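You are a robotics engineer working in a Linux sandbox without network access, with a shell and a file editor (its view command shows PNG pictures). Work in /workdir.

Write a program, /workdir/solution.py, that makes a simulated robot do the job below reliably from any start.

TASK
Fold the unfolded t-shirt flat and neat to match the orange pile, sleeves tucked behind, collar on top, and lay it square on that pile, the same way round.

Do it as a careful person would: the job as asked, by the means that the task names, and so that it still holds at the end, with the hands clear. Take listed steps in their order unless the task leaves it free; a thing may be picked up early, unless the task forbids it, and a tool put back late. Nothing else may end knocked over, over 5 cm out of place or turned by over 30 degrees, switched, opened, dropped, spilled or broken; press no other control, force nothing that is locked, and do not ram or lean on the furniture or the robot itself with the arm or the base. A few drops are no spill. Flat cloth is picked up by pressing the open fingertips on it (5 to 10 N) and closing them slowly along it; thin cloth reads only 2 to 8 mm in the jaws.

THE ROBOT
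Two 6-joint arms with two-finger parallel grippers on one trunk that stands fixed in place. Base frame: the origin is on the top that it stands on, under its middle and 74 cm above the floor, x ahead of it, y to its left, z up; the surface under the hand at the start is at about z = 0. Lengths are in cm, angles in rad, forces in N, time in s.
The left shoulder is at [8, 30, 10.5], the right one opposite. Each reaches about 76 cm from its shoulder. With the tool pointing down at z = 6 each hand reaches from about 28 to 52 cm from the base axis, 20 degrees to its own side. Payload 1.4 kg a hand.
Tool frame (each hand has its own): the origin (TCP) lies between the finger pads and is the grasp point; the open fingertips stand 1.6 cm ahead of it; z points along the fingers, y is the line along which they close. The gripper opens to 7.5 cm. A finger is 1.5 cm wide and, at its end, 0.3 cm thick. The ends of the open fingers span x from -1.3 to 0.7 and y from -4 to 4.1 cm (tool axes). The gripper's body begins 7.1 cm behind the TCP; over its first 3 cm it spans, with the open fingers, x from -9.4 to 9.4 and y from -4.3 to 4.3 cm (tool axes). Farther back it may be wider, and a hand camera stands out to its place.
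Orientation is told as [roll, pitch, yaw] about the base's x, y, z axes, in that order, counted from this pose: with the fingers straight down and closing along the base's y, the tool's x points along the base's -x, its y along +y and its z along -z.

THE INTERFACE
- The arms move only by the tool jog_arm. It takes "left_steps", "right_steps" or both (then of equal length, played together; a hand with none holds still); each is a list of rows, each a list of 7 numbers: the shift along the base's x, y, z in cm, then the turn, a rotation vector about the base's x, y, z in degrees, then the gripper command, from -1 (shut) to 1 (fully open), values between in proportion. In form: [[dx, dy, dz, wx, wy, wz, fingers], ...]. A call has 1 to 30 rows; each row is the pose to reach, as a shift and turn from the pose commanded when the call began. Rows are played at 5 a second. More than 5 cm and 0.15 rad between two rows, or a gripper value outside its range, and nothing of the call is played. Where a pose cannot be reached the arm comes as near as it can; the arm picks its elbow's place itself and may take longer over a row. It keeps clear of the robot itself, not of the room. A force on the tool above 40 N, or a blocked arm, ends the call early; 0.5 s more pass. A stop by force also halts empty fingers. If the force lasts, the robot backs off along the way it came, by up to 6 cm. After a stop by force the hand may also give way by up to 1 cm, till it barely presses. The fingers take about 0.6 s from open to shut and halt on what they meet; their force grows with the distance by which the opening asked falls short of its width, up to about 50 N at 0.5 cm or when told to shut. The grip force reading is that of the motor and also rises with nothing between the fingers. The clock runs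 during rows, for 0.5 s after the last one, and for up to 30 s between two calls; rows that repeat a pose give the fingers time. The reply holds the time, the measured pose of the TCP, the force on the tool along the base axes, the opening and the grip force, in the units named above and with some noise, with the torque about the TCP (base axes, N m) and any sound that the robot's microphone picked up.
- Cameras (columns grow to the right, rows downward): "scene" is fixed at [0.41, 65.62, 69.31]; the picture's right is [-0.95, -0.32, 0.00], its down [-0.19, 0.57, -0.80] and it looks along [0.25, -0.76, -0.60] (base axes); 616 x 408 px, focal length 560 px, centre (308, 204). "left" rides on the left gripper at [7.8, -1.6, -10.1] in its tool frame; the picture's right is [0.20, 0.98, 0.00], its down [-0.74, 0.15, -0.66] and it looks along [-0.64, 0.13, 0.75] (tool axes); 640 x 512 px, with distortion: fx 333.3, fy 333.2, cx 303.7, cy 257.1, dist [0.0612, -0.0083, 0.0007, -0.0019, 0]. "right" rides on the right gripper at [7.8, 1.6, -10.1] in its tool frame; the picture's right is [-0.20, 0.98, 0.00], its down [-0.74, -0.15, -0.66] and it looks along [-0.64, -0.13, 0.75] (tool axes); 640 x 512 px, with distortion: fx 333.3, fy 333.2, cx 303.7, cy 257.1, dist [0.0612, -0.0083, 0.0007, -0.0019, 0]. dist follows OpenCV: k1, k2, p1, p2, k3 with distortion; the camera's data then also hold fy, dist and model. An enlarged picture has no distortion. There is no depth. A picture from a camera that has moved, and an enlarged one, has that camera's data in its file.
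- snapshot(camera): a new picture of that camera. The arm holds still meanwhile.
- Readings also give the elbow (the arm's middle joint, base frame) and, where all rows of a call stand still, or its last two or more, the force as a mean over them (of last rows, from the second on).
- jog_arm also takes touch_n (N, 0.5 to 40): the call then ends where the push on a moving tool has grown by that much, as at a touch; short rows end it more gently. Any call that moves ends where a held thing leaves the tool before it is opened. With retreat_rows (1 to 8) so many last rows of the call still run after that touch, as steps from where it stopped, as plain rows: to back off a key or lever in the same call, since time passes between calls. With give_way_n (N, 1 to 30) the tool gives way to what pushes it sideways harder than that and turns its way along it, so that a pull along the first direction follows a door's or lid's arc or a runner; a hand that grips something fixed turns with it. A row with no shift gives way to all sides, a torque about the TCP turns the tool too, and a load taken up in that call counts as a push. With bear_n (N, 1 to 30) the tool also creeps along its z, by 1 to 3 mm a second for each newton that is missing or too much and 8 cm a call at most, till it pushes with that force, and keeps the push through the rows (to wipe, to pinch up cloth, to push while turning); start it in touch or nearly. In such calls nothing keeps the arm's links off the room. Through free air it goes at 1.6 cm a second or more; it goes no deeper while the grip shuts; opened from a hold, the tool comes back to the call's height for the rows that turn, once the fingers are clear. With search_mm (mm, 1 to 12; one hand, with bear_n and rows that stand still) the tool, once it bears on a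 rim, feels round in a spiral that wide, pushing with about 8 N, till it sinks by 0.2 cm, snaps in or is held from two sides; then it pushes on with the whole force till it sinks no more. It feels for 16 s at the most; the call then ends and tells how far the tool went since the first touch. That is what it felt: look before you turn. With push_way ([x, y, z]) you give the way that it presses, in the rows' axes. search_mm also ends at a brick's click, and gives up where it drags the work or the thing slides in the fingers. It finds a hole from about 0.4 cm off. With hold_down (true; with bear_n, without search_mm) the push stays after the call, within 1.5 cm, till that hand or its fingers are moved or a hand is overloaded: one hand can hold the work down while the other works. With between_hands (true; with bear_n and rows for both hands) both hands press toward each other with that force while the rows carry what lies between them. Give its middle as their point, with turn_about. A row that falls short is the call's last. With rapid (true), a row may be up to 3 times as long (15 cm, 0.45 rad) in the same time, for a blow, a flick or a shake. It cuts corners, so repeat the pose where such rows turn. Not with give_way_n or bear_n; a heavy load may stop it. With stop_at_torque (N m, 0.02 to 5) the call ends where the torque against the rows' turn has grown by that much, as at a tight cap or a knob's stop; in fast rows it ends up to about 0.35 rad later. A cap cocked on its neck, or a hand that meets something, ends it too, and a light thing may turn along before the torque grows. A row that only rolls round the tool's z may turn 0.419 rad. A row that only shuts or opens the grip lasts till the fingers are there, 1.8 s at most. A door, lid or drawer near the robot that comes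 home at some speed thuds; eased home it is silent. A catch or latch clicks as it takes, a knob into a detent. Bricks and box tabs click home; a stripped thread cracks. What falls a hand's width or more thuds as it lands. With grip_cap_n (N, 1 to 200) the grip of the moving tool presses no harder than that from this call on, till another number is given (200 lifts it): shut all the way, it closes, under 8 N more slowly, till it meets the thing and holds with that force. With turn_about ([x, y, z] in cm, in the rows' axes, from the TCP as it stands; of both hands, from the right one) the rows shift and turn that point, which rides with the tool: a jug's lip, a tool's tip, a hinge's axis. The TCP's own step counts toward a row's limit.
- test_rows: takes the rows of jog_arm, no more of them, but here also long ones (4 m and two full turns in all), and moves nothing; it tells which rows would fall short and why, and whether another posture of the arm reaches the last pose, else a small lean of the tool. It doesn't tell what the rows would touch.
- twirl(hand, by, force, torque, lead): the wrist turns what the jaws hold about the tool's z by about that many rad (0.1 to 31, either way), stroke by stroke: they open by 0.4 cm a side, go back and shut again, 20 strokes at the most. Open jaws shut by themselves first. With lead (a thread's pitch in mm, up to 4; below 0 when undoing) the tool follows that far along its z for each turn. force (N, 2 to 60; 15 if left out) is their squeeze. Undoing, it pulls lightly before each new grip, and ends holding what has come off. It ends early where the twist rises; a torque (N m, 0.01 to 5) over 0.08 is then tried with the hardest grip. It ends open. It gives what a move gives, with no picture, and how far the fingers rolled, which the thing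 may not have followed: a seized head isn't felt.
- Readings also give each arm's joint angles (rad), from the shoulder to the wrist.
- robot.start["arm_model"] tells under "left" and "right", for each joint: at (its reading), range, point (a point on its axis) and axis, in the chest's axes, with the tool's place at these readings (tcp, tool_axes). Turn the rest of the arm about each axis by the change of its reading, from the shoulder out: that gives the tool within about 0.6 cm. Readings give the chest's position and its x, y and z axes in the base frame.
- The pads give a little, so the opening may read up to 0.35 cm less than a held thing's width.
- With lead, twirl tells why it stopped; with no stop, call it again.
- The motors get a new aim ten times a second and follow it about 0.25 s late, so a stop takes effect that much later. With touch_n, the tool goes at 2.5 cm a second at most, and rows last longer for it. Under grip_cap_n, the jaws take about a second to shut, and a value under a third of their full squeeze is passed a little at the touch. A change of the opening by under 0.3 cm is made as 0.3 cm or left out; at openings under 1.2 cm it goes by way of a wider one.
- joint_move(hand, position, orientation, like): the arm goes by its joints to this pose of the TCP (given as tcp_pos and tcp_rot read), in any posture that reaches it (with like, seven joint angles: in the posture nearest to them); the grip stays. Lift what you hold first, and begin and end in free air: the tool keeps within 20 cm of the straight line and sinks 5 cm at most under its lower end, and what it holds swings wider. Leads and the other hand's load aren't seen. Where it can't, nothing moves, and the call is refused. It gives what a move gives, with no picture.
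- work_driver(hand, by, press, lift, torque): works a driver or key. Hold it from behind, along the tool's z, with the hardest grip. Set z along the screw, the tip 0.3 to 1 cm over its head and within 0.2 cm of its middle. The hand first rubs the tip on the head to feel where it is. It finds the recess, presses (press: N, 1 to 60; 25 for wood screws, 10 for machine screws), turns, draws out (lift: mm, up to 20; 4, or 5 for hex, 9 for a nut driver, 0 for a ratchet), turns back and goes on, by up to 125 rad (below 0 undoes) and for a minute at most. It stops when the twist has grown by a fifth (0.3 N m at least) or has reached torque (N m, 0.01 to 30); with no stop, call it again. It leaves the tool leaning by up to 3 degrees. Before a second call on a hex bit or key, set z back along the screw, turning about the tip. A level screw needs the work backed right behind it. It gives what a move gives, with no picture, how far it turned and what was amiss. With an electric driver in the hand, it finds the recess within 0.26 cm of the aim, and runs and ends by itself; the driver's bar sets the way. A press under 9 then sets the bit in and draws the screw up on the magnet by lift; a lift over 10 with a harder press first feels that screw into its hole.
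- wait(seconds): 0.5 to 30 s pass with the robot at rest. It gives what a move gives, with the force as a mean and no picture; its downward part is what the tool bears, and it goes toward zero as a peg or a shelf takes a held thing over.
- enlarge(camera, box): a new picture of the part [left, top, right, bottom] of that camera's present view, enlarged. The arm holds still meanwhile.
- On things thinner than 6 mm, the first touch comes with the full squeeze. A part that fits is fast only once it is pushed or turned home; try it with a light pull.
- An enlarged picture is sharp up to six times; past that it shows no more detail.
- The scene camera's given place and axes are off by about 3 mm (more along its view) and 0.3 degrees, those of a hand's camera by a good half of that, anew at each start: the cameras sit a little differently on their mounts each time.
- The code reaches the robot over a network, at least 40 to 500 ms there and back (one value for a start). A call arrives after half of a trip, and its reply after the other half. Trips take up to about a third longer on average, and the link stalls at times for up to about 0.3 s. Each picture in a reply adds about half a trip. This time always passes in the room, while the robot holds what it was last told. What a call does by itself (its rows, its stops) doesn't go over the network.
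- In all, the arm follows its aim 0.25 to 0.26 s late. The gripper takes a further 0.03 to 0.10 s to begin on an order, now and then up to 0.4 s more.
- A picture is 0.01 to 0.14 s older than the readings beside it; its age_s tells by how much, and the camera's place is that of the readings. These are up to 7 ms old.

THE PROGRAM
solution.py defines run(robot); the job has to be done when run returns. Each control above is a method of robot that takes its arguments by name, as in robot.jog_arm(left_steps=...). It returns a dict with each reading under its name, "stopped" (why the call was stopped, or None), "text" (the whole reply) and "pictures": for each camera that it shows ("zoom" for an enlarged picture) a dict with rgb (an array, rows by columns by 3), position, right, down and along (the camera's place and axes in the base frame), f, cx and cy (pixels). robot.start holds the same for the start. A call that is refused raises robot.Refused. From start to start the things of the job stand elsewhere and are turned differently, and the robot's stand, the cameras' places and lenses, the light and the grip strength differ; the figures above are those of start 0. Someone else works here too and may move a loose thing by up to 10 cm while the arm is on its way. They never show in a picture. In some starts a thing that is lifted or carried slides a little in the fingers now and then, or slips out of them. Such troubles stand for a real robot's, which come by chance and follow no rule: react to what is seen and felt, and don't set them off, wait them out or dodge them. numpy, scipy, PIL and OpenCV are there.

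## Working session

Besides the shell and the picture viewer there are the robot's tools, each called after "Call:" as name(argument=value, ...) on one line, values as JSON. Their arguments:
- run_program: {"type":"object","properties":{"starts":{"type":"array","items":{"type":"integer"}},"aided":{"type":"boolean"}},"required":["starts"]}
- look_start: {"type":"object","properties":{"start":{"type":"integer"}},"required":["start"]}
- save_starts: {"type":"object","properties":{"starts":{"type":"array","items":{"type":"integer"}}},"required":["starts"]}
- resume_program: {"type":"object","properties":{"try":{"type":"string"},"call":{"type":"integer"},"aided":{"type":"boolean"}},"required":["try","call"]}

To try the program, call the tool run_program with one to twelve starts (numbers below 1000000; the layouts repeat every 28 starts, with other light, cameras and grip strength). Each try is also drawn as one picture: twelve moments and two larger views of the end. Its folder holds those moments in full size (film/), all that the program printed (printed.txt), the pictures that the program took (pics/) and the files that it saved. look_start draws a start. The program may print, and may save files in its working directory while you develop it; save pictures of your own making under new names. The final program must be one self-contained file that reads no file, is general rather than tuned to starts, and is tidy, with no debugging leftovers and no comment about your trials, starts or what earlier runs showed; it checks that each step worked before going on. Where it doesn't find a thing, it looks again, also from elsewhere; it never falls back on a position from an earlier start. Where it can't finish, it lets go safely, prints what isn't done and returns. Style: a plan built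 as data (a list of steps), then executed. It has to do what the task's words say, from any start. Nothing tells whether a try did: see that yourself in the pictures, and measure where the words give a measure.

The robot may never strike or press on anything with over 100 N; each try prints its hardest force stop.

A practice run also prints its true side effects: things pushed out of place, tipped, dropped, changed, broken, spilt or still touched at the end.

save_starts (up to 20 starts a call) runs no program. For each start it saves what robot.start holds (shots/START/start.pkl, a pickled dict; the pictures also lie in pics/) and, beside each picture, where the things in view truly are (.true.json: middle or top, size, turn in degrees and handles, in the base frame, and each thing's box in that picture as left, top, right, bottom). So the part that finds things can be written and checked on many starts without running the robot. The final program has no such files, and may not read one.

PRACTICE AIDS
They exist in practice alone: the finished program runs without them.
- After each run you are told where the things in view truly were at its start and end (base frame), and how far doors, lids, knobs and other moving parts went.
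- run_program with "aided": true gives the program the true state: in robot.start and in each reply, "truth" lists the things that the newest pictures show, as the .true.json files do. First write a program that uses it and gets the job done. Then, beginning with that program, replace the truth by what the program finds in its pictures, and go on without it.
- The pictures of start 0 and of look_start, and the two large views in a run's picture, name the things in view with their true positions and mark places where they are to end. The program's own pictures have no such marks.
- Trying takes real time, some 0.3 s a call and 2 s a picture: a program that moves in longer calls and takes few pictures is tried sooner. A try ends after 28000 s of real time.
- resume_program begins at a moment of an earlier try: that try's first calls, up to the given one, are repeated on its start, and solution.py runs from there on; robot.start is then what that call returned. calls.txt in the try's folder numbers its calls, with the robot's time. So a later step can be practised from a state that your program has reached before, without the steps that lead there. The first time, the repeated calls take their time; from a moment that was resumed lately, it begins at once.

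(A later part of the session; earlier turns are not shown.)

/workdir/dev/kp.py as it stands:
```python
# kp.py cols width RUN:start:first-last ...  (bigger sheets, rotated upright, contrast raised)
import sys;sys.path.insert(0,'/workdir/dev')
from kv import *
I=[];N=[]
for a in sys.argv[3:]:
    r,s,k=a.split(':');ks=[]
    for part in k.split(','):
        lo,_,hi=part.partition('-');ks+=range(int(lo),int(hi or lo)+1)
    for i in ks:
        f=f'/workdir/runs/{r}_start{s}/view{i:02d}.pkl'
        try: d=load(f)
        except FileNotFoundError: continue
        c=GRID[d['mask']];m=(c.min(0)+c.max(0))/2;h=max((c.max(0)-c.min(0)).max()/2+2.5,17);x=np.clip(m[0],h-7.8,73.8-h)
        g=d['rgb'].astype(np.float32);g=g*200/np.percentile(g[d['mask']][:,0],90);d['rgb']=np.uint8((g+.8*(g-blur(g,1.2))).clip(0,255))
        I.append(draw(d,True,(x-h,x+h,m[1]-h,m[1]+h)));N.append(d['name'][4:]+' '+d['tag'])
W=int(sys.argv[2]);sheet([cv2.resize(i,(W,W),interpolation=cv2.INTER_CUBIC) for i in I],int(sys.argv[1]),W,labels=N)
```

View /tmp/m.png

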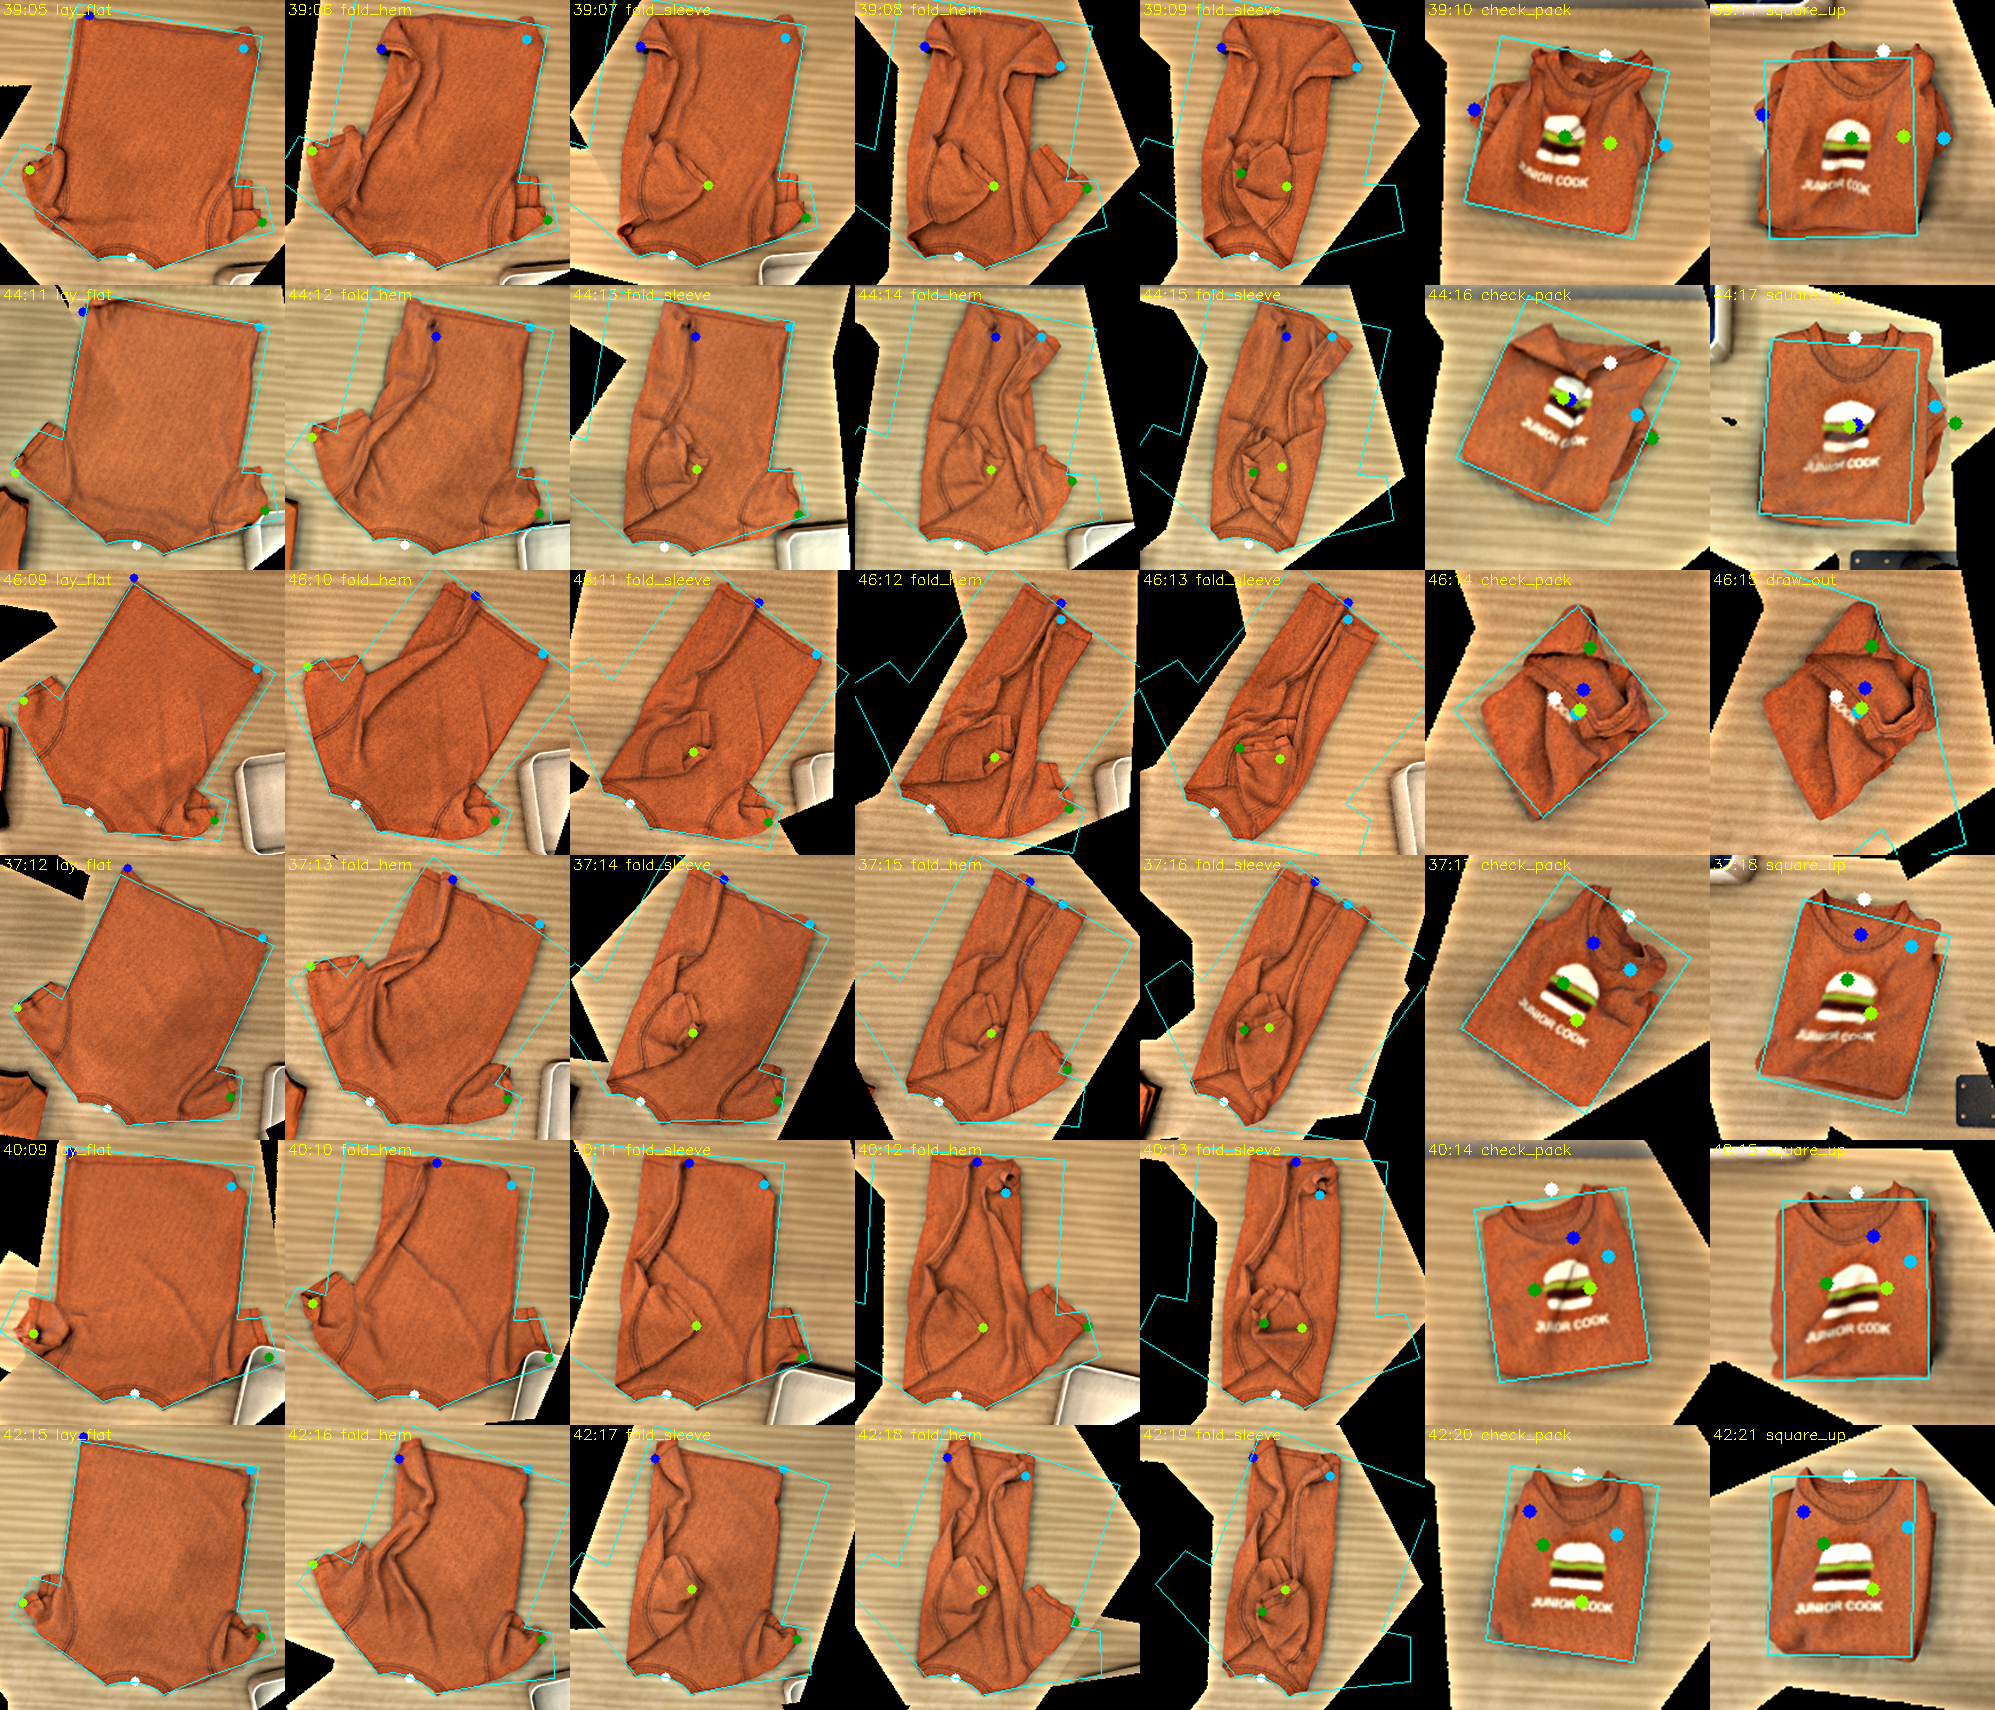

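```bash
cd /workdir; for s in 46 44 37 40 31 43 52; do echo "== $s"; grep -B4 "STEP check_strip" runs/053_start$s/log.txt | grep -E "fit|spans" | head -2| cut -c1-150; awk '/STEP fold_in_half/{f=1} f&&/STEP (check_pack|draw_out)/{exit} f' runs/053_start$s/log.txt | grep -v "align" | sed -E 's/real [0-9]+\///; s/ +/ /g' | cut -c1-150; done
```

```text
== 46
   fit [19.6 18.7] -39 [0.99 0.99] [0.34 0.52] [0. 0.] [0. 0.] [0.69 0.18] up False open False 656
   spans [[-8.6, -8.8, -8.6, -7.2, -5.7, -4.3, -3.2], [7.1, 7.8, 8.5, 9.7, 10.3, 10.8, 11.4]]
STEP fold_in_half () 535.2
t=540.0 4.8 l tip [24.9 20.7 8.2] err [ 0. -0.2 -0. ] q [-0.49 0.31 1.71 1.49 0.03 -0.08] F [-0.7, -0.3, 1.2] gap 4.24 0.1
t=543.1 3.1 r tip [18.7 9.2 8.3] err [-0.1 -0. 0.1] q [ 1.28 0.26 1.65 0.78 -0.09 -0.18] F [0.9, 0.4, 2.6] gap 4.24 0.0
t=545.0 1.9 l tip [24.9 20.9 1.3] err [-0. 0. 0.1] q [-0.5 0.53 1.77 1.35 0.05 -0.08] F [0.5, 0.1, 1.1] gap 4.24 0.2
t=545.0 1.9 r tip [18.8 9.4 1.2] err [-0. 0. -0.1] q [ 1.28 0.38 1.77 0.61 -0.09 -0.18] F [0.7, 1.3, 1.3] gap 4.24 0.1
t=548.4 3.4 l tip [23.8 21.3 0.6] err [-1. 0.4 -0.7] q [-0.51 0.56 1.79 1.35 0.04 -0.08] F [0.4, -1.1, 9.6] gap 0.44 58.9
t=548.4 3.4 r tip [19.4 9.8 0.4] err [ 0.6 0.4 -0.8] q [ 1.28 0.39 1.79 0.55 -0.11 -0.17] F [0.0, -0.3, 8.3] gap 0.32 59.3
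t=553.0 4.6 l tip [39.8 13. 15.8] err [ 0.5 -0.7 -1.3] q [-0.53 0.39 1.14 1.36 0.08 -0.2 ] F [-3.6, 0.5, -1.9] gap 0.44 58.4
t=553.0 4.6 r tip [32.5 1.7 16.6] err [-0.4 0.1 -0.5] q [ 1.01 0.22 1.41 0.99 -0.29 0.04] F [0.8, 2.2, 0.3] gap 0.32 59.1
 hem 33.99999999999997
t=557.3 4.3 l tip [50.3 7.8 2.5] err [-0.1 -0. 0.1] q [-0.5 1.07 0.51 1.37 0.09 -0.11] F [-4.6, 1.5, -0.3] gap 0.44 59.1
t=557.3 4.3 r tip [44.4 -4. 2.8] err [0.2 0.2 0.3] q [0.62 0.41 1.7 0.5 0.02 0.42] F [1.3, 1.4, 0.8] gap 0.32 58.7
t=563.3 6.0 l tip [50.2 7.6 2.6] err [-0. -0.2 0.1] q [-0.51 1.08 0.49 1.38 0.08 -0.11] F [-4.0, 0.7, -0.6] gap 3.04 0.1
t=563.3 6.0 r tip [44. -4.5 2.5] err [-0.3 -0.5 -0.3] q [0.62 0.41 1.7 0.52 0.02 0.43] F [-1.0, -0.2, 0.9] gap 3.04 0.0
t=565.5 2.2 l tip [54.6 6.6 11.8] err [ 0.6 0.5 -0.2] q [-0.49 0.86 0.58 1.18 0.08 -0.18] F [-8.4, 4.3, -3.9] gap 3.04 0.1
t=565.5 2.2 r tip [47.7 -6.2 11.7] err [-0.1 -0.1 -0.3] q [ 0.57 0.33 1.51 0.66 -0.03 0.46] F [-1.6, -0.7, -2.1] gap 3.04 0.1
t=568.0 2.5 r tip [ 31.9 -36. 22.1] err [-0.1 0. 0. ] q [-0.22 -0.04 1.4 1.49 0.02 0.23] F [-0.2, 0.6, -2.0] gap 3.04 0.2
== 44
   fit [27.5 14.2] -13 [0.98 0.99] [0.44 0.5 ] [0. 0.] [0. 0.] [0.36 0.26] up False open False 703
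   spans [[-8.2, -8.5, -8.5, -8.6, -8.0, -6.9, -9.6], [7.9, 9.1, 9.2, 9.8, 9.5, 8.9, 7.9]]
STEP fold_in_half () 567.4
t=571.8 4.4 l tip [32.3 19.9 8.2] err [-0.1 0. -0. ] q [-0.3 0.41 1.5 1.48 -0.02 0.17] F [5.9, -0.9, 0.7] gap 4.24 0.1
t=574.8 3.0 r tip [29. 7.2 8.2] err [ 0. -0.2 0. ] q [1.01 0.44 1.39 0.95 0.07 0.16] F [-1.5, -1.9, 1.0] gap 4.3 0.0
t=576.2 1.4 l tip [32.3 20. 1.3] err [-0.2 0.1 0.2] q [-0.3 0.69 1.43 1.49 -0.02 0.15] F [-2.1, 0.5, 0.9] gap 4.24 0.1
t=576.2 1.4 r tip [29. 7.3 1.2] err [-0.1 0. 0. ] q [1.02 0.54 1.5 0.79 0.06 0.16] F [0.5, 0.4, 1.8] gap 4.3 0.0
t=584.2 8.0 l tip [31.4 19.6 0.4] err [-0.8 -0.3 -0.9] q [-0.3 0.71 1.46 1.48 -0.06 0.15] F [1.6, -2.2, 9.1] gap 0.44 59.1
t=584.2 8.0 r tip [29.5 7.6 0.3] err [ 0.5 0.2 -0.9] q [1.02 0.55 1.54 0.73 0.05 0.17] F [1.1, 0.6, 10.3] gap 0.38 59.1
t=588.9 4.7 l tip [48.5 16.1 16.1] err [ 0.6 0.2 -0.9] q [ 0.05 0.82 0.97 1.42 -1.1 0.39] F [-5.2, -2.4, 0.3] gap 0.42 59.2
t=588.9 4.7 r tip [44.3 3.8 16.8] err [-0.1 0.9 -0.3] q [ 0.78 0.73 0.61 1.31 -0.06 0.39] F [-2.3, -1.7, -2.4] gap 0.37 58.7
 hem 34.99999999999997
t=593.3 4.4 l tip [61.9 12. 2.6] err [ 0. -0.3 0.1] q [-0.04 1.3 0.54 0.83 -0.92 0.78] F [4.9, -2.1, 1.0] gap 0.42 58.6
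t=593.3 4.4 r tip [58.3 -1. 2.3] err [-0.1 -0.1 -0.1] q [ 0.57 1.09 0.57 0.98 -0.05 0.6 ] F [8.7, 8.4, 1.2] gap 0.37 58.7
t=594.3 1.0 l tip [62.2 12.2 2.7] err [0.3 0.1 0.1] q [-0.04 1.3 0.55 0.8 -0.93 0.78] F [-2.4, -1.1, 2.1] gap 2.99 0.1
t=594.3 1.0 r tip [58. -1.8 2.2] err [-0.3 -0.8 -0.1] q [ 0.57 1.09 0.57 1.01 -0.07 0.6 ] F [2.2, 2.0, 0.8] gap 2.98 0.2
t=596.8 2.5 l tip [65.9 11.3 11.1] err [ 0.1 0.2 -0.8] q [-0.04 1.12 0.9 0.12 -0.99 1.61] F [-3.5, -0.7, -1.7] gap 3.02 0.1
t=596.8 2.5 r tip [62.2 -2.3 11.8] err [-0.1 -0.3 -0.2] q [ 0.57 0.99 0.52 0.9 -0.24 0.65] F [-6.9, -5.2, -1.8] gap 2.98 0.1
t=599.7 2.9 r tip [ 31.9 -36.1 22. ] err [-0.1 -0.1 0. ] q [-0.22 -0.09 1.45 1.48 0.04 0.2 ] F [3.3, -0.2, 2.5] gap 2.98 0.2
== 37
   fit [21.6 31.3] -36 [0.99 0.98] [0.47 0.27] [0. 0.] [0.36 0.  ] [0.72 0.03] up False open False 713
   spans [[-6.8, -6.5, -6.2, -5.2, -4.2, -2.8, -1.9], [8.8, 10.7, 11.1, 12.3, 13.6, 14.9, 16.2]]
STEP fold_in_half () 690.3
t=693.8 3.5 l tip [27.4 35.2 8.1] err [-0.1 -0. -0.1] q [ 0.35 -0.22 2.13 1.22 0.06 1.66] F [-0.1, -0.5, 1.4] gap 4.16 0.1
t=697.7 3.9 r tip [21.9 23.1 8.1] err [ 0. -0.3 -0. ] q [ 1.3 0.93 0.62 1.06 -0.05 -0.1 ] F [-2.9, -9.5, -2.4] gap 4.03 0.1
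t=699.2 1.5 l tip [27.7 35.1 1.2] err [ 0.1 -0.1 0.1] q [ 0.34 -0.12 2.33 0.94 0.07 1.67] F [0.2, 0.3, 1.0] gap 4.16 0.1
t=699.2 1.5 r tip [21.7 23.6 1.2] err [-0.1 0. 0.1] q [ 1.31 1.1 0.54 1.07 -0.05 -0.11] F [-1.0, -6.6, -0.3] gap 4.03 0.1
t=706.8 7.6 l tip [28.1 35.1 0.4] err [ 0.5 0.1 -0.8] q [ 0.33 -0.11 2.35 0.89 0.07 1.68] F [-0.7, 0.8, 6.8] gap 0.4 22.2
t=706.8 7.6 r tip [22.1 24. 0.9] err [ 0.4 0.3 -0.3] q [ 1.31 1.06 0.63 0.98 -0.07 -0.11] F [0.4, 0.9, 7.5] gap 0.43 13.1
t=711.5 4.7 l tip [41. 28.5 16.8] err [-1. -0.1 -0.2] q [-0. 0.15 1.44 1.45 0.11 1.98] F [-3.5, -0.2, -2.1] gap 0.4 22.7
t=711.5 4.7 r tip [35.6 16.4 16.2] err [-0.4 0.1 -0.7] q [ 1.08 0.82 0.54 1.13 -0.18 0.13] F [-1.1, -4.5, -2.1] gap 0.4 12.2
 hem 37.19999999999996
t=716.5 5.0 l tip [56.5 21.6 2.5] err [-0. -0. 0.] q [-0.13 0.85 0.96 1.24 0.08 2.02] F [-3.1, -0.3, -0.3] gap 0.4 22.2
t=716.5 5.0 r tip [50.8 9.5 2.7] err [0.2 0.1 0.2] q [ 0.78 1.08 0.58 0.91 -0.07 0.38] F [-7.1, -7.5, 0.3] gap 0.4 12.5
t=717.9 1.4 l tip [56.2 21.5 2.5] err [-0.2 -0. 0. ] q [-0.13 0.85 0.96 1.25 0.08 2.01] F [-2.8, 0.0, -0.8] gap 3.0 0.1
t=717.9 1.4 r tip [50.9 9.6 2.8] err [0.1 0.1 0. ] q [ 0.78 1.07 0.59 0.9 -0.06 0.38] F [3.9, 4.4, 1.4] gap 3.0 0.1
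t=720.2 2.3 l tip [60.8 20. 11.9] err [ 0.7 0.1 -0.2] q [-0.19 0.84 0.67 1.31 0.21 2.01] F [1.1, -0.1, 0.2] gap 3.0 0.0
t=720.2 2.3 r tip [53.8 6.9 11.3] err [-0.3 -0.6 -0.6] q [ 0.77 0.96 0.56 0.91 -0.25 0.43] F [7.7, 7.4, 2.0] gap 3.0 0.1
t=723.4 3.2 r tip [ 32.1 -35.9 22. ] err [ 0.2 0. -0.1] q [-0.19 -0.03 1.39 1.48 -0.01 0.18] F [3.2, -1.6, 3.4] gap 3.0 0.1
== 40
   fit [23.6 26.6] -4 [1. 1.] [0.66 0.45] [0. 0.] [0. 0.] [0.43 0.47] up False open False 716
   spans [[-8.0, -9.0, -9.3, -9.4, -9.2, -8.8, -7.9], [9.2, 9.6, 9.7, 9.4, 8.3, 7.4, 7.3]]
STEP fold_in_half () 513.4
t=516.2 2.8 l tip [26.8 33.3 8.4] err [-0. -0. 0.1] q [ 0.66 0.03 2.07 1.27 -0.41 0.9 ] F [0.8, 0.1, 2.0] gap 4.22 0.1
t=520.7 4.5 r tip [26.4 20.4 8.2] err [0.1 0. 0. ] q [1.1 0.99 0.5 1.28 0.45 0.95] F [-2.9, -6.7, -2.4] gap 4.26 0.1
t=522.2 1.5 l tip [26.9 33.2 1.3] err [ 0.1 -0.1 0.1] q [ 0.65 0.17 2.23 0.99 -0.41 0.89] F [0.4, 0.3, 1.7] gap 4.22 0.0
t=522.2 1.5 r tip [26.1 20.3 1.3] err [-0.1 -0. 0.1] q [1.11 1.09 0.56 1.22 0.42 0.96] F [3.3, 7.7, 3.2] gap 4.26 0.1
t=534.4 12.2 l tip [27.4 32.4 1. ] err [ 0.4 -0.7 -0.3] q [ 0.65 0.21 2.24 0.97 -0.47 0.9 ] F [1.5, 0.8, 8.3] gap 0.36 9.9
t=534.4 12.2 r tip [26.7 21. 1. ] err [ 0.5 0.7 -0.3] q [1.11 1.06 0.64 1.12 0.41 0.96] F [1.8, 1.9, 11.4] gap 0.36 60.4
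t=539.0 4.6 l tip [42. 33.3 16.3] err [-0.7 0.3 -0.6] q [ 0.47 0.32 1.42 1.38 -0.57 1.19] F [-2.4, -3.7, -1.0] gap 0.33 8.7
t=539.0 4.6 r tip [41.6 19.3 16.2] err [-0.6 -0.1 -0.7] q [0.93 0.86 0.56 0.96 0.25 1. ] F [-2.8, -0.9, -2.3] gap 0.36 59.6
 hem 36.39999999999996
t=543.6 4.6 l tip [59.2 32.4 2.5] err [-0. 0.1 -0.1] q [ 0.32 1.02 0.84 1.12 -0.6 1.4 ] F [-5.4, -3.2, -0.3] gap 0.33 8.3
t=543.6 4.6 r tip [58.7 18.9 2.9] err [-0.1 0.1 0.4] q [0.73 1.25 0.52 0.41 0.26 1.1 ] F [-5.6, -2.3, 1.7] gap 0.36 60.0
t=545.0 1.4 l tip [59.4 32.7 2.2] err [ 0.2 0.3 -0.3] q [ 0.32 1.02 0.85 1.1 -0.58 1.41] F [-2.2, -1.2, -0.1] gap 3.04 0.0
t=545.0 1.4 r tip [58.8 19.2 3.3] err [0.1 0.3 0.4] q [0.74 1.25 0.53 0.38 0.26 1.1 ] F [5.8, 5.0, 0.9] gap 2.94 0.1
t=547.2 2.2 l tip [63.4 32.2 11.9] err [ 0.1 0. -0.1] q [ 0.3 1. 0.56 1.18 -0.63 1.55] F [10.2, 4.2, 0.9] gap 3.04 0.1
t=547.2 2.2 r tip [63.1 17.5 10.6] err [ 0.3 -1.1 -1.3] q [0.7 1.19 0.51 0.27 0.16 1.08] F [4.5, 3.4, -0.9] gap 2.94 0.0
t=551.4 4.2 r tip [ 32. -35.9 22.1] err [-0.1 0.1 0.1] q [-0.16 -0.03 1.38 1.49 -0.06 0.16] F [2.3, 0.2, 3.4] gap 2.94 0.1
== 31
   fit [29.8 15.1] 1 [0.89 0.98] [0.15 0.71] [0. 0.] [0.   0.26] [0.08 0.4 ] up False open False 701
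   spans [[-9.9, -11.3, -11.6, -12.4, -12.4, -16.2, -12.1], [6.2, 6.4, 6.4, 6.1, 5.1, 3.5, 2.2]]
STEP fold_in_half () 361.3
t=364.3 3.0 l tip [35. 20.1 8. ] err [-0.1 0. -0.2] q [ 0.06 0.18 1.92 1.15 -0.48 1.43] F [2.7, 0.8, 0.2] gap 4.25 0.1
t=367.4 3.1 r tip [32.4 7.4 8.2] err [-0.2 0.1 0. ] q [ 0.75 0.47 1.47 0.99 0.36 -1.84] F [-2.0, -0.6, 1.2] gap 4.3 0.0
t=368.9 1.5 l tip [35.2 20.1 1.2] err [ 0.2 -0. 0. ] q [ 0.06 0.32 2.03 0.92 -0.47 1.41] F [3.2, 0.4, 0.6] gap 4.25 0.7
t=368.9 1.5 r tip [31.6 10.5 6.3] err [-1. 2.7 5. ] q [ 0.75 0.55 1.53 0.81 0.56 -1.84] F [1.1, -7.4, 33.9] gap 4.3 0.0
t=371.9 3.0 l tip [35.6 19.4 0.7] err [ 0.3 -0.6 -0.6] q [ 0.06 0.34 2.05 0.88 -0.52 1.41] F [0.7, 0.2, 10.2] gap 0.3 51.7
t=371.9 3.0 r tip [31.9 9.8 7.4] err [ 0.2 -0.5 1.2] q [ 0.75 0.54 1.46 0.92 0.49 -1.83] F [-3.5, 0.7, 10.2] gap 0.0 40.7
t=373.1 1.2 r tip [33.1 10.1 7.5] err [1.1 0.3 0.1] q [ 0.75 0.54 1.45 0.89 0.46 -1.84] F [-0.3, 0.0, 11.8] gap 4.12 0.1
t=374.5 1.4 r tip [32.8 10. 6.5] err [0.2 2.4 2.3] q [ 0.75 0.52 1.52 0.82 0.46 -1.88] F [-0.1, -0.2, 28.2] gap 5.0 0.1
t=375.4 0.9 r tip [32.7 10.8 7.6] err [-0. 3.1 6.3] q [ 0.75 0.52 1.53 0.78 0.52 -1.89] F [-2.4, -1.2, 2.4] gap 5.05 0.2
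 >> ['stopped in row 2 (right hand): the force on the tool passed its limit at 52 N (the readings are from after the stop); the commanded pose is now 
t=378.1 2.7 r tip [32.4 10.9 7.6] err [-0.4 0. -0. ] q [ 0.75 0.52 1.54 0.78 0.53 -1.88] F [0.8, 0.3, 9.5] gap 0.0 36.5
t=379.3 1.2 r tip [33.1 11.4 7.9] err [0.8 0.5 0.2] q [ 0.75 0.51 1.54 0.73 0.53 -1.89] F [1.9, 0.5, 7.4] gap 5.0 0.1
t=380.3 1.0 r tip [33.1 10.8 7.2] err [0.4 3.2 3. ] q [ 0.75 0.52 1.52 0.78 0.49 -1.89] F [3.4, 4.7, 22.1] gap 5.72 0.0
t=381.4 1.1 r tip [32.8 11.9 7.9] err [0.2 4.1 6.6] q [ 0.75 0.53 1.53 0.74 0.56 -1.91] F [-0.2, -0.2, 6.2] gap 5.78 0.0
 >> ['stopped in row 3 (right hand): the force on the tool passed its limit at 55 N (the readings are from after the stop); the commanded pose is now 
t=384.2 2.8 r tip [32.3 11.6 7.5] err [-0.5 -0.3 -0.5] q [ 0.76 0.53 1.54 0.74 0.56 -1.9 ] F [-0.7, -1.2, 7.4] gap 0.0 40.0
t=385.5 1.3 r tip [33. 12. 7.8] err [0.7 0.4 0.3] q [ 0.76 0.53 1.53 0.72 0.55 -1.91] F [1.9, 1.2, 6.3] gap 5.75 0.1
TROUBLE fold_in_half Trouble('the pinch caught nothing') line ['pinch']
t=386.3 0.8 l tip [35.6 19.1 1. ] err [ 0. 0. -0.] q [ 0.06 0.34 2.05 0.88 -0.54 1.41] F [-0.1, 0.0, 0.8] gap 0.3 51.9
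t=387.3 1.0 l tip [35.6 19.1 1. ] err [-0. 0. -0.] q [ 0.06 0.34 2.05 0.88 -0.54 1.41] F [-0.8, 0.0, -0.2] gap 3.98 0.1
t=388.8 1.5 l tip [35.5 19.2 9.7] err [-0.1 0.1 -0.2] q [ 0.07 0.2 1.86 1.2 -0.57 1.41] F [-0.9, -0.9, -2.4] gap 4.0 0.0
t=389.9 1.1 r tip [32.7 11.9 7.7] err [-0.3 -0.1 -0.1] q [ 0.76 0.53 1.53 0.73 0.56 -1.91] F [0.5, 1.0, 6.9] gap 3.95 0.0
t=391.4 1.5 r tip [32.9 10.8 15. ] err [ 0.2 -0.9 -1.5] q [ 0.75 0.45 1.35 0.99 0.52 -1.92] F [1.1, 0.9, -2.0] gap 3.95 0.0
t=394.5 3.1 r tip [ 31.9 -35.9 22.2] err [-0.1 0.1 0.1] q [-0.14 -0.05 1.4 1.51 -0.05 0.26] F [4.1, 0.3, 2.2] gap 3.95 0.0
== 43
   fit [22.7 17.3] -20 [0.99 0.99] [0.54 0.61] [0. 0.] [0. 0.] [0.6  0.29] up False open False 738
   spans [[-8.7, -9.3, -9.2, -8.7, -7.9, -7.0, -6.1], [8.6, 9.3, 9.4, 9.6, 10.9, 10.5, 10.6]]
STEP fold_in_half () 527.8
TROUBLE fold_in_half Trouble('the place to pinch is out of reach') line ['pinch']
t=530.2 2.4 l tip [33.5 18.5 38.7] err [ 0. -0. 0.] q [-0.09 -0.28 1.21 1.44 -0.3 1.86] F [0.2, 0.0, -0.5] gap 3.97 0.0
t=531.2 1.0 r tip [ 31.8 -36.2 22. ] err [0. 0. 0.] q [-0.19 -0.07 1.44 1.49 -0.02 0.23] F [-0.4, 0.0, 0.4] gap 4.03 0.0
t=532.3 1.1 r tip [ 32.1 -36. 22. ] err [ 0.1 -0. 0.1] q [-0.16 -0.06 1.42 1.49 -0.05 0.22] F [3.9, -1.4, 4.2] gap 4.03 0.0
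== 52
   fit [22.9 17.3] -14 [0.99 0.99] [0.58 0.47] [0. 0.] [0. 0.] [0.25 0.48] up False open False 709
   spans [[-7.9, -8.5, -8.6, -8.1, -7.6, -6.9, -7.3], [8.8, 9.5, 9.5, 9.2, 9.7, 9.7, 11.1]]
STEP fold_in_half () 383.7
TROUBLE fold_in_half Trouble('the place to pinch is out of reach') line ['pinch']
t=386.4 2.7 l tip [59.6 13.1 35.2] err [0. 0. 0.] q [-0.14 0.58 0.52 1.12 -0.34 1.86] F [0.0, -1.4, 0.1] gap 4.03 0.2
t=387.3 0.9 r tip [ 32.1 -35.9 22. ] err [0. 0. 0.] q [-0.19 -0.05 1.41 1.49 0.04 0.21] F [-0.2, -0.2, 0.7] gap 3.98 0.1
t=388.4 1.1 r tip [ 32. -35.9 22.1] err [-0. 0.1 0.2] q [-0.18 -0.06 1.41 1.49 0.03 0.21] F [0.9, -0.7, 1.4] gap 3.98 0.0
```

```bash
cd /workdir; python dev/kp.py 3 660 053:52:20-22 053:34:18-20
```

```text
(no output)
```

View /tmp/m.png

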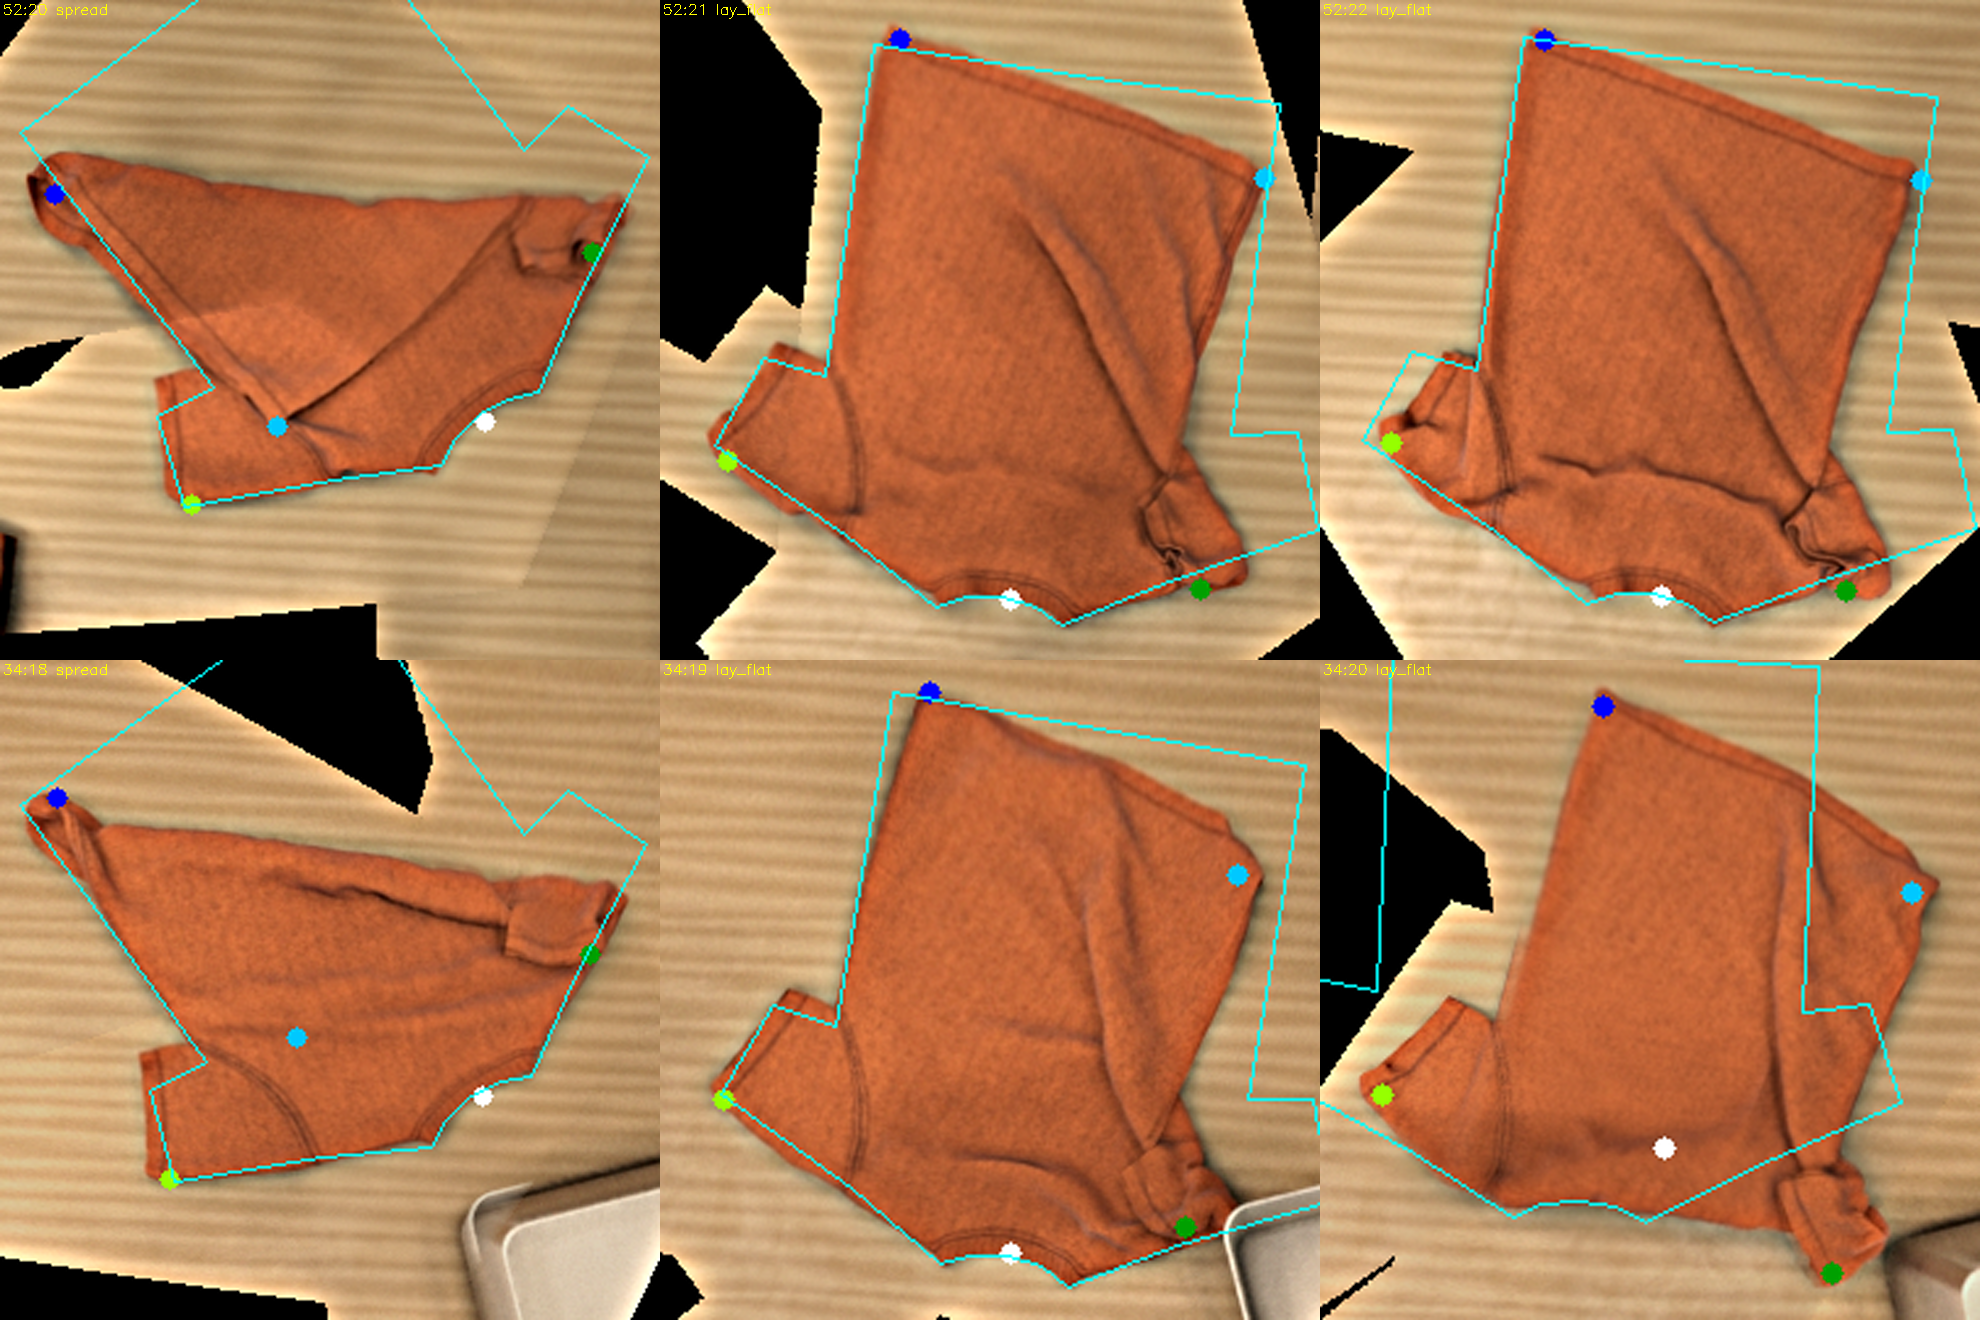

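```bash
cd /workdir; for s in 52 34 31; do echo "== $s"; tac runs/053_start$s/log.txt | sed '/STEP lay_flat/q' | tac | grep -v "align" | sed -E 's/real [0-9]+\///; s/ +/ /g' | cut -c1-140 | head -16; done
```

```text
== 52
STEP lay_flat () 810.2
t=817.5 7.3 l tip [33.3 21.7 8.3] err [ 0. -0.1 0.1] q [-0.38 0.13 1.78 1.15 -0.05 -0.5 ] F [-2.7, 1.5, 0.1] gap 3.2 0.1
t=821.1 3.6 r tip [50.5 -1.5 8.2] err [-0.1 -0. -0. ] q [0.48 0.98 0.52 1.41 0.48 1.31] F [-6.5, -2.6, -2.7] gap 3.15 0.1
t=822.7 1.6 l tip [33.3 21.9 1.1] err [-0. 0. -0.1] q [-0.39 0.25 1.94 0.93 -0.05 -0.51] F [-0.4, 0.4, 1.3] gap 3.2 0.0
t=822.7 1.6 r tip [50.7 -1.3 1.3] err [0. 0.1 0. ] q [0.49 1.12 0.5 1.37 0.46 1.28] F [-3.8, -1.6, 0.6] gap 3.15 0.1
t=826.3 3.6 l tip [33.6 22.2 0.2] err [ 0.2 0.3 -0.9] q [-0.39 0.26 1.96 0.89 -0.02 -0.52] F [2.3, -0.2, 11.4] gap 0.25 49.8
t=826.3 3.6 r tip [51.2 -1. 0.8] err [ 0.5 0.3 -0.5] q [0.49 1.09 0.6 1.28 0.46 1.28] F [-3.3, -1.8, 6.7] gap 0.4 50.6
t=831.6 5.3 l tip [66.1 23.3 37.3] err [-0.1 -0.3 -0.5] q [-0.18 0.64 0.45 0.92 -0.04 -1.58] F [-4.8, 0.4, -3.9] gap 0.25 50.1
t=831.6 5.3 r tip [60.8 -4.8 36.7] err [-0.6 -0.4 -1.1] q [ 0.7 0.74 0.64 0.31 -0.87 1. ] F [-2.3, -2.7, -1.0] gap 0.38 49.8
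t=836.6 5.0 l tip [31. 30. 2.6] err [0. 0. 0.1] q [-0.2 0.16 2.02 1.16 -0.05 -1.52] F [2.1, 0.0, 0.3] gap 0.25 50.2
t=836.6 5.0 r tip [26.2 1.9 2.9] err [0.2 0.1 0.4] q [0.98 0.22 1.93 0.57 0.04 0.04] F [3.9, 3.7, 0.3] gap 0.35 50.0
t=837.8 1.2 l tip [31. 30. 2.6] err [-0. 0. -0.] q [-0.2 0.16 2.02 1.16 -0.05 -1.52] F [-2.2, 0.6, -0.2] gap 4.05 0.0
t=837.8 1.2 r tip [26.2 1.9 2.9] err [-0.1 0. -0. ] q [0.98 0.22 1.93 0.57 0.04 0.04] F [0.8, 0.0, 0.5] gap 3.95 0.0
t=839.2 1.4 l tip [31. 30.1 11.5] err [-0.1 0.1 -0.1] q [-0.21 0.07 1.76 1.49 -0.03 -1.52] F [-1.0, 0.9, -2.5] gap 4.05 0.1
t=839.2 1.4 r tip [26.1 1.8 11.8] err [-0.1 -0.1 -0.1] q [0.98 0.09 1.74 0.82 0.04 0.03] F [1.1, -0.3, -3.0] gap 3.95 0.1
t=841.9 2.7 r tip [ 32. -35.8 22.1] err [-0. 0.1 -0. ] q [-0.19 -0.06 1.42 1.48 0.06 0.28] F [1.9, 0.7, 0.0] gap 3.95 0.1
== 34
STEP lay_flat () 807.0
t=811.0 4.0 l tip [30.5 25.8 8.1] err [ 0. 0. -0.1] q [ 0.08 -0.31 2.24 1.09 -0.13 1.99] F [0.8, -0.3, 2.4] gap 3.17 0.1
t=816.1 5.1 r tip [46.9 2. 8.3] err [-0.3 -0.1 0.1] q [ 0.85 0.98 0.58 1.48 -0.32 1.8 ] F [5.4, 6.6, 1.7] gap 3.21 0.0
t=817.7 1.6 l tip [30.5 25.9 1.3] err [-0. -0. 0.] q [ 0.06 -0.2 2.43 0.82 -0.11 2.01] F [-0.5, 0.4, 1.4] gap 3.17 0.0
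t=817.7 1.6 r tip [47.3 2.1 1.3] err [ 0.1 -0.1 0.1] q [ 0.83 1.13 0.55 1.44 -0.27 1.79] F [-0.6, -1.0, 0.9] gap 3.21 0.0
t=825.2 7.5 l tip [31.1 25.7 0.6] err [ 0.6 -0.1 -0.6] q [ 0.06 -0.18 2.45 0.75 -0.11 2.02] F [-2.2, 1.7, 4.8] gap 0.23 56.9
t=825.2 7.5 r tip [47.8 2. 0.8] err [ 0.5 -0.1 -0.6] q [ 0.83 1.11 0.62 1.38 -0.3 1.78] F [-0.4, 1.6, 9.6] gap 0.42 56.5
t=830.3 5.1 l tip [65.5 36.8 37.5] err [-0.7 0.1 -0.4] q [ 0.34 0.61 0.63 0.69 -0.58 1.48] F [-3.9, -0.7, -2.9] gap 0.23 57.0
t=830.3 5.1 r tip [60.9 8.7 36.6] err [-0.4 0. -1.3] q [ 0.8 0.83 0.68 0.11 -0.51 1.9 ] F [-1.9, -1.2, -0.9] gap 0.4 56.0
t=835.0 4.7 l tip [31. 42.9 2.6] err [0.1 0.1 0.1] q [0.56 0.37 1.78 1.15 0.03 0.71] F [5.0, 2.1, 0.0] gap 0.21 57.1
t=835.0 4.7 r tip [26. 15. 2.8] err [-0.1 0.2 0.4] q [ 1.36 1.14 0.52 1.41 -0.5 0.58] F [2.5, 9.6, -0.1] gap 0.36 56.9
t=836.4 1.4 l tip [31. 42.8 2.5] err [-0.1 -0. -0.1] q [0.56 0.37 1.78 1.15 0.03 0.72] F [1.2, 0.9, -0.3] gap 4.01 0.1
t=836.4 1.4 r tip [25.9 14.9 2.6] err [-0.1 -0.1 -0.2] q [ 1.36 1.13 0.55 1.4 -0.5 0.58] F [0.7, 4.2, 0.2] gap 3.95 0.1
t=837.8 1.4 l tip [31. 42.8 11.7] err [ 0. -0.1 0.2] q [0.56 0.26 1.53 1.45 0.04 0.72] F [-2.7, -2.0, -2.1] gap 4.01 0.0
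t=837.8 1.4 r tip [25.9 15. 11.6] err [ 0. 0. -0.] q [ 1.35 0.97 0.48 1.48 -0.47 0.63] F [-1.4, -8.7, -2.2] gap 3.95 0.0
t=841.6 3.8 r tip [ 32.1 -36.2 22.1] err [ 0.1 -0.2 0.1] q [-0.17 -0.04 1.41 1.49 -0.05 0.21] F [1.9, -0.9, 2.4] gap 3.95 0.0
== 31
STEP lay_flat () 939.8
t=945.7 5.9 l tip [32.9 22.5 8.3] err [ 0.2 0.1 -0. ] q [-0.3 0.06 1.88 1.11 -0.11 -0.56] F [2.0, -1.3, 0.6] gap 3.2 0.1
t=950.9 5.2 r tip [53.1 1.4 8.4] err [ 0.1 -0.1 0.1] q [ 0.78 1.04 0.5 1.36 -0.34 2.01] F [-6.1, -7.9, -1.7] gap 3.2 0.0
t=952.3 1.4 l tip [32.6 22.4 1.2] err [-0. -0. 0.] q [-0.31 0.17 2.05 0.89 -0.1 -0.56] F [-1.4, 1.2, 1.7] gap 3.2 0.1
t=952.3 1.4 r tip [53. 1.6 1.2] err [0. 0.1 0.1] q [ 0.77 1.16 0.52 1.31 -0.29 2. ] F [-8.1, -7.8, 0.7] gap 3.2 0.4
t=955.4 3.1 l tip [33. 22.8 0.4] err [ 0.3 0.3 -0.8] q [-0.31 0.18 2.06 0.85 -0.07 -0.56] F [1.9, -0.5, 9.0] gap 0.28 43.1
t=955.4 3.1 r tip [53.5 1.4 0.8] err [ 0.4 -0.2 -0.5] q [ 0.77 1.15 0.57 1.26 -0.33 2. ] F [-7.3, -4.6, 7.9] gap 0.25 46.5
t=960.7 5.3 l tip [71. 22.3 37.4] err [-0.4 -0.3 -0.5] q [-0.12 0.73 0.52 0.61 -0.22 -1.49] F [-0.2, -1.4, -0.4] gap 0.25 42.5
t=960.7 5.3 r tip [65.7 -5.4 36.3] err [-0.6 -0. -1.3] q [ 0.59 0.66 0.76 0.39 -0.46 1.95] F [-3.9, -3.7, -3.8] gap 0.25 45.9
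t=965.7 5.0 l tip [36.3 28.9 2.7] err [ 0.3 -0. 0.2] q [-0.12 0.37 1.73 1.3 -0.12 -1.71] F [2.3, -1.1, 1.0] gap 0.25 42.4
t=965.7 5.0 r tip [31.3 0.9 2.8] err [0.2 0.2 0.3] q [0.88 0.9 0.9 1.5 0.21 0.8 ] F [-6.6, -6.8, -1.7] gap 0.23 44.6
t=966.8 1.1 l tip [36.2 28.9 2.8] err [-0.1 0. 0.1] q [-0.12 0.37 1.73 1.31 -0.12 -1.71] F [-0.8, 0.5, -0.5] gap 3.95 0.0
t=966.8 1.1 r tip [31.2 0.9 2.9] err [-0.1 -0. 0. ] q [0.88 0.9 0.9 1.5 0.21 0.8 ] F [-3.0, -3.0, -0.7] gap 4.03 0.1
t=968.1 1.3 l tip [36.3 28.9 11.8] err [ 0.2 -0.1 -0. ] q [-0.15 0.2 1.58 1.49 -0.08 -1.67] F [-0.9, 0.1, -1.6] gap 3.95 0.1
t=968.1 1.3 r tip [31. 1.1 11.7] err [-0.2 0.2 -0.1] q [0.86 0.63 0.96 1.48 0.28 0.76] F [4.9, 6.1, 3.1] gap 4.03 0.0
t=971.4 3.3 r tip [ 32.1 -36.1 22.1] err [ 0.1 -0.1 0.1] q [-0.15 -0.05 1.4 1.49 -0.05 0.29] F [-0.9, -0.5, -1.8] gap 4.03 0.1
```

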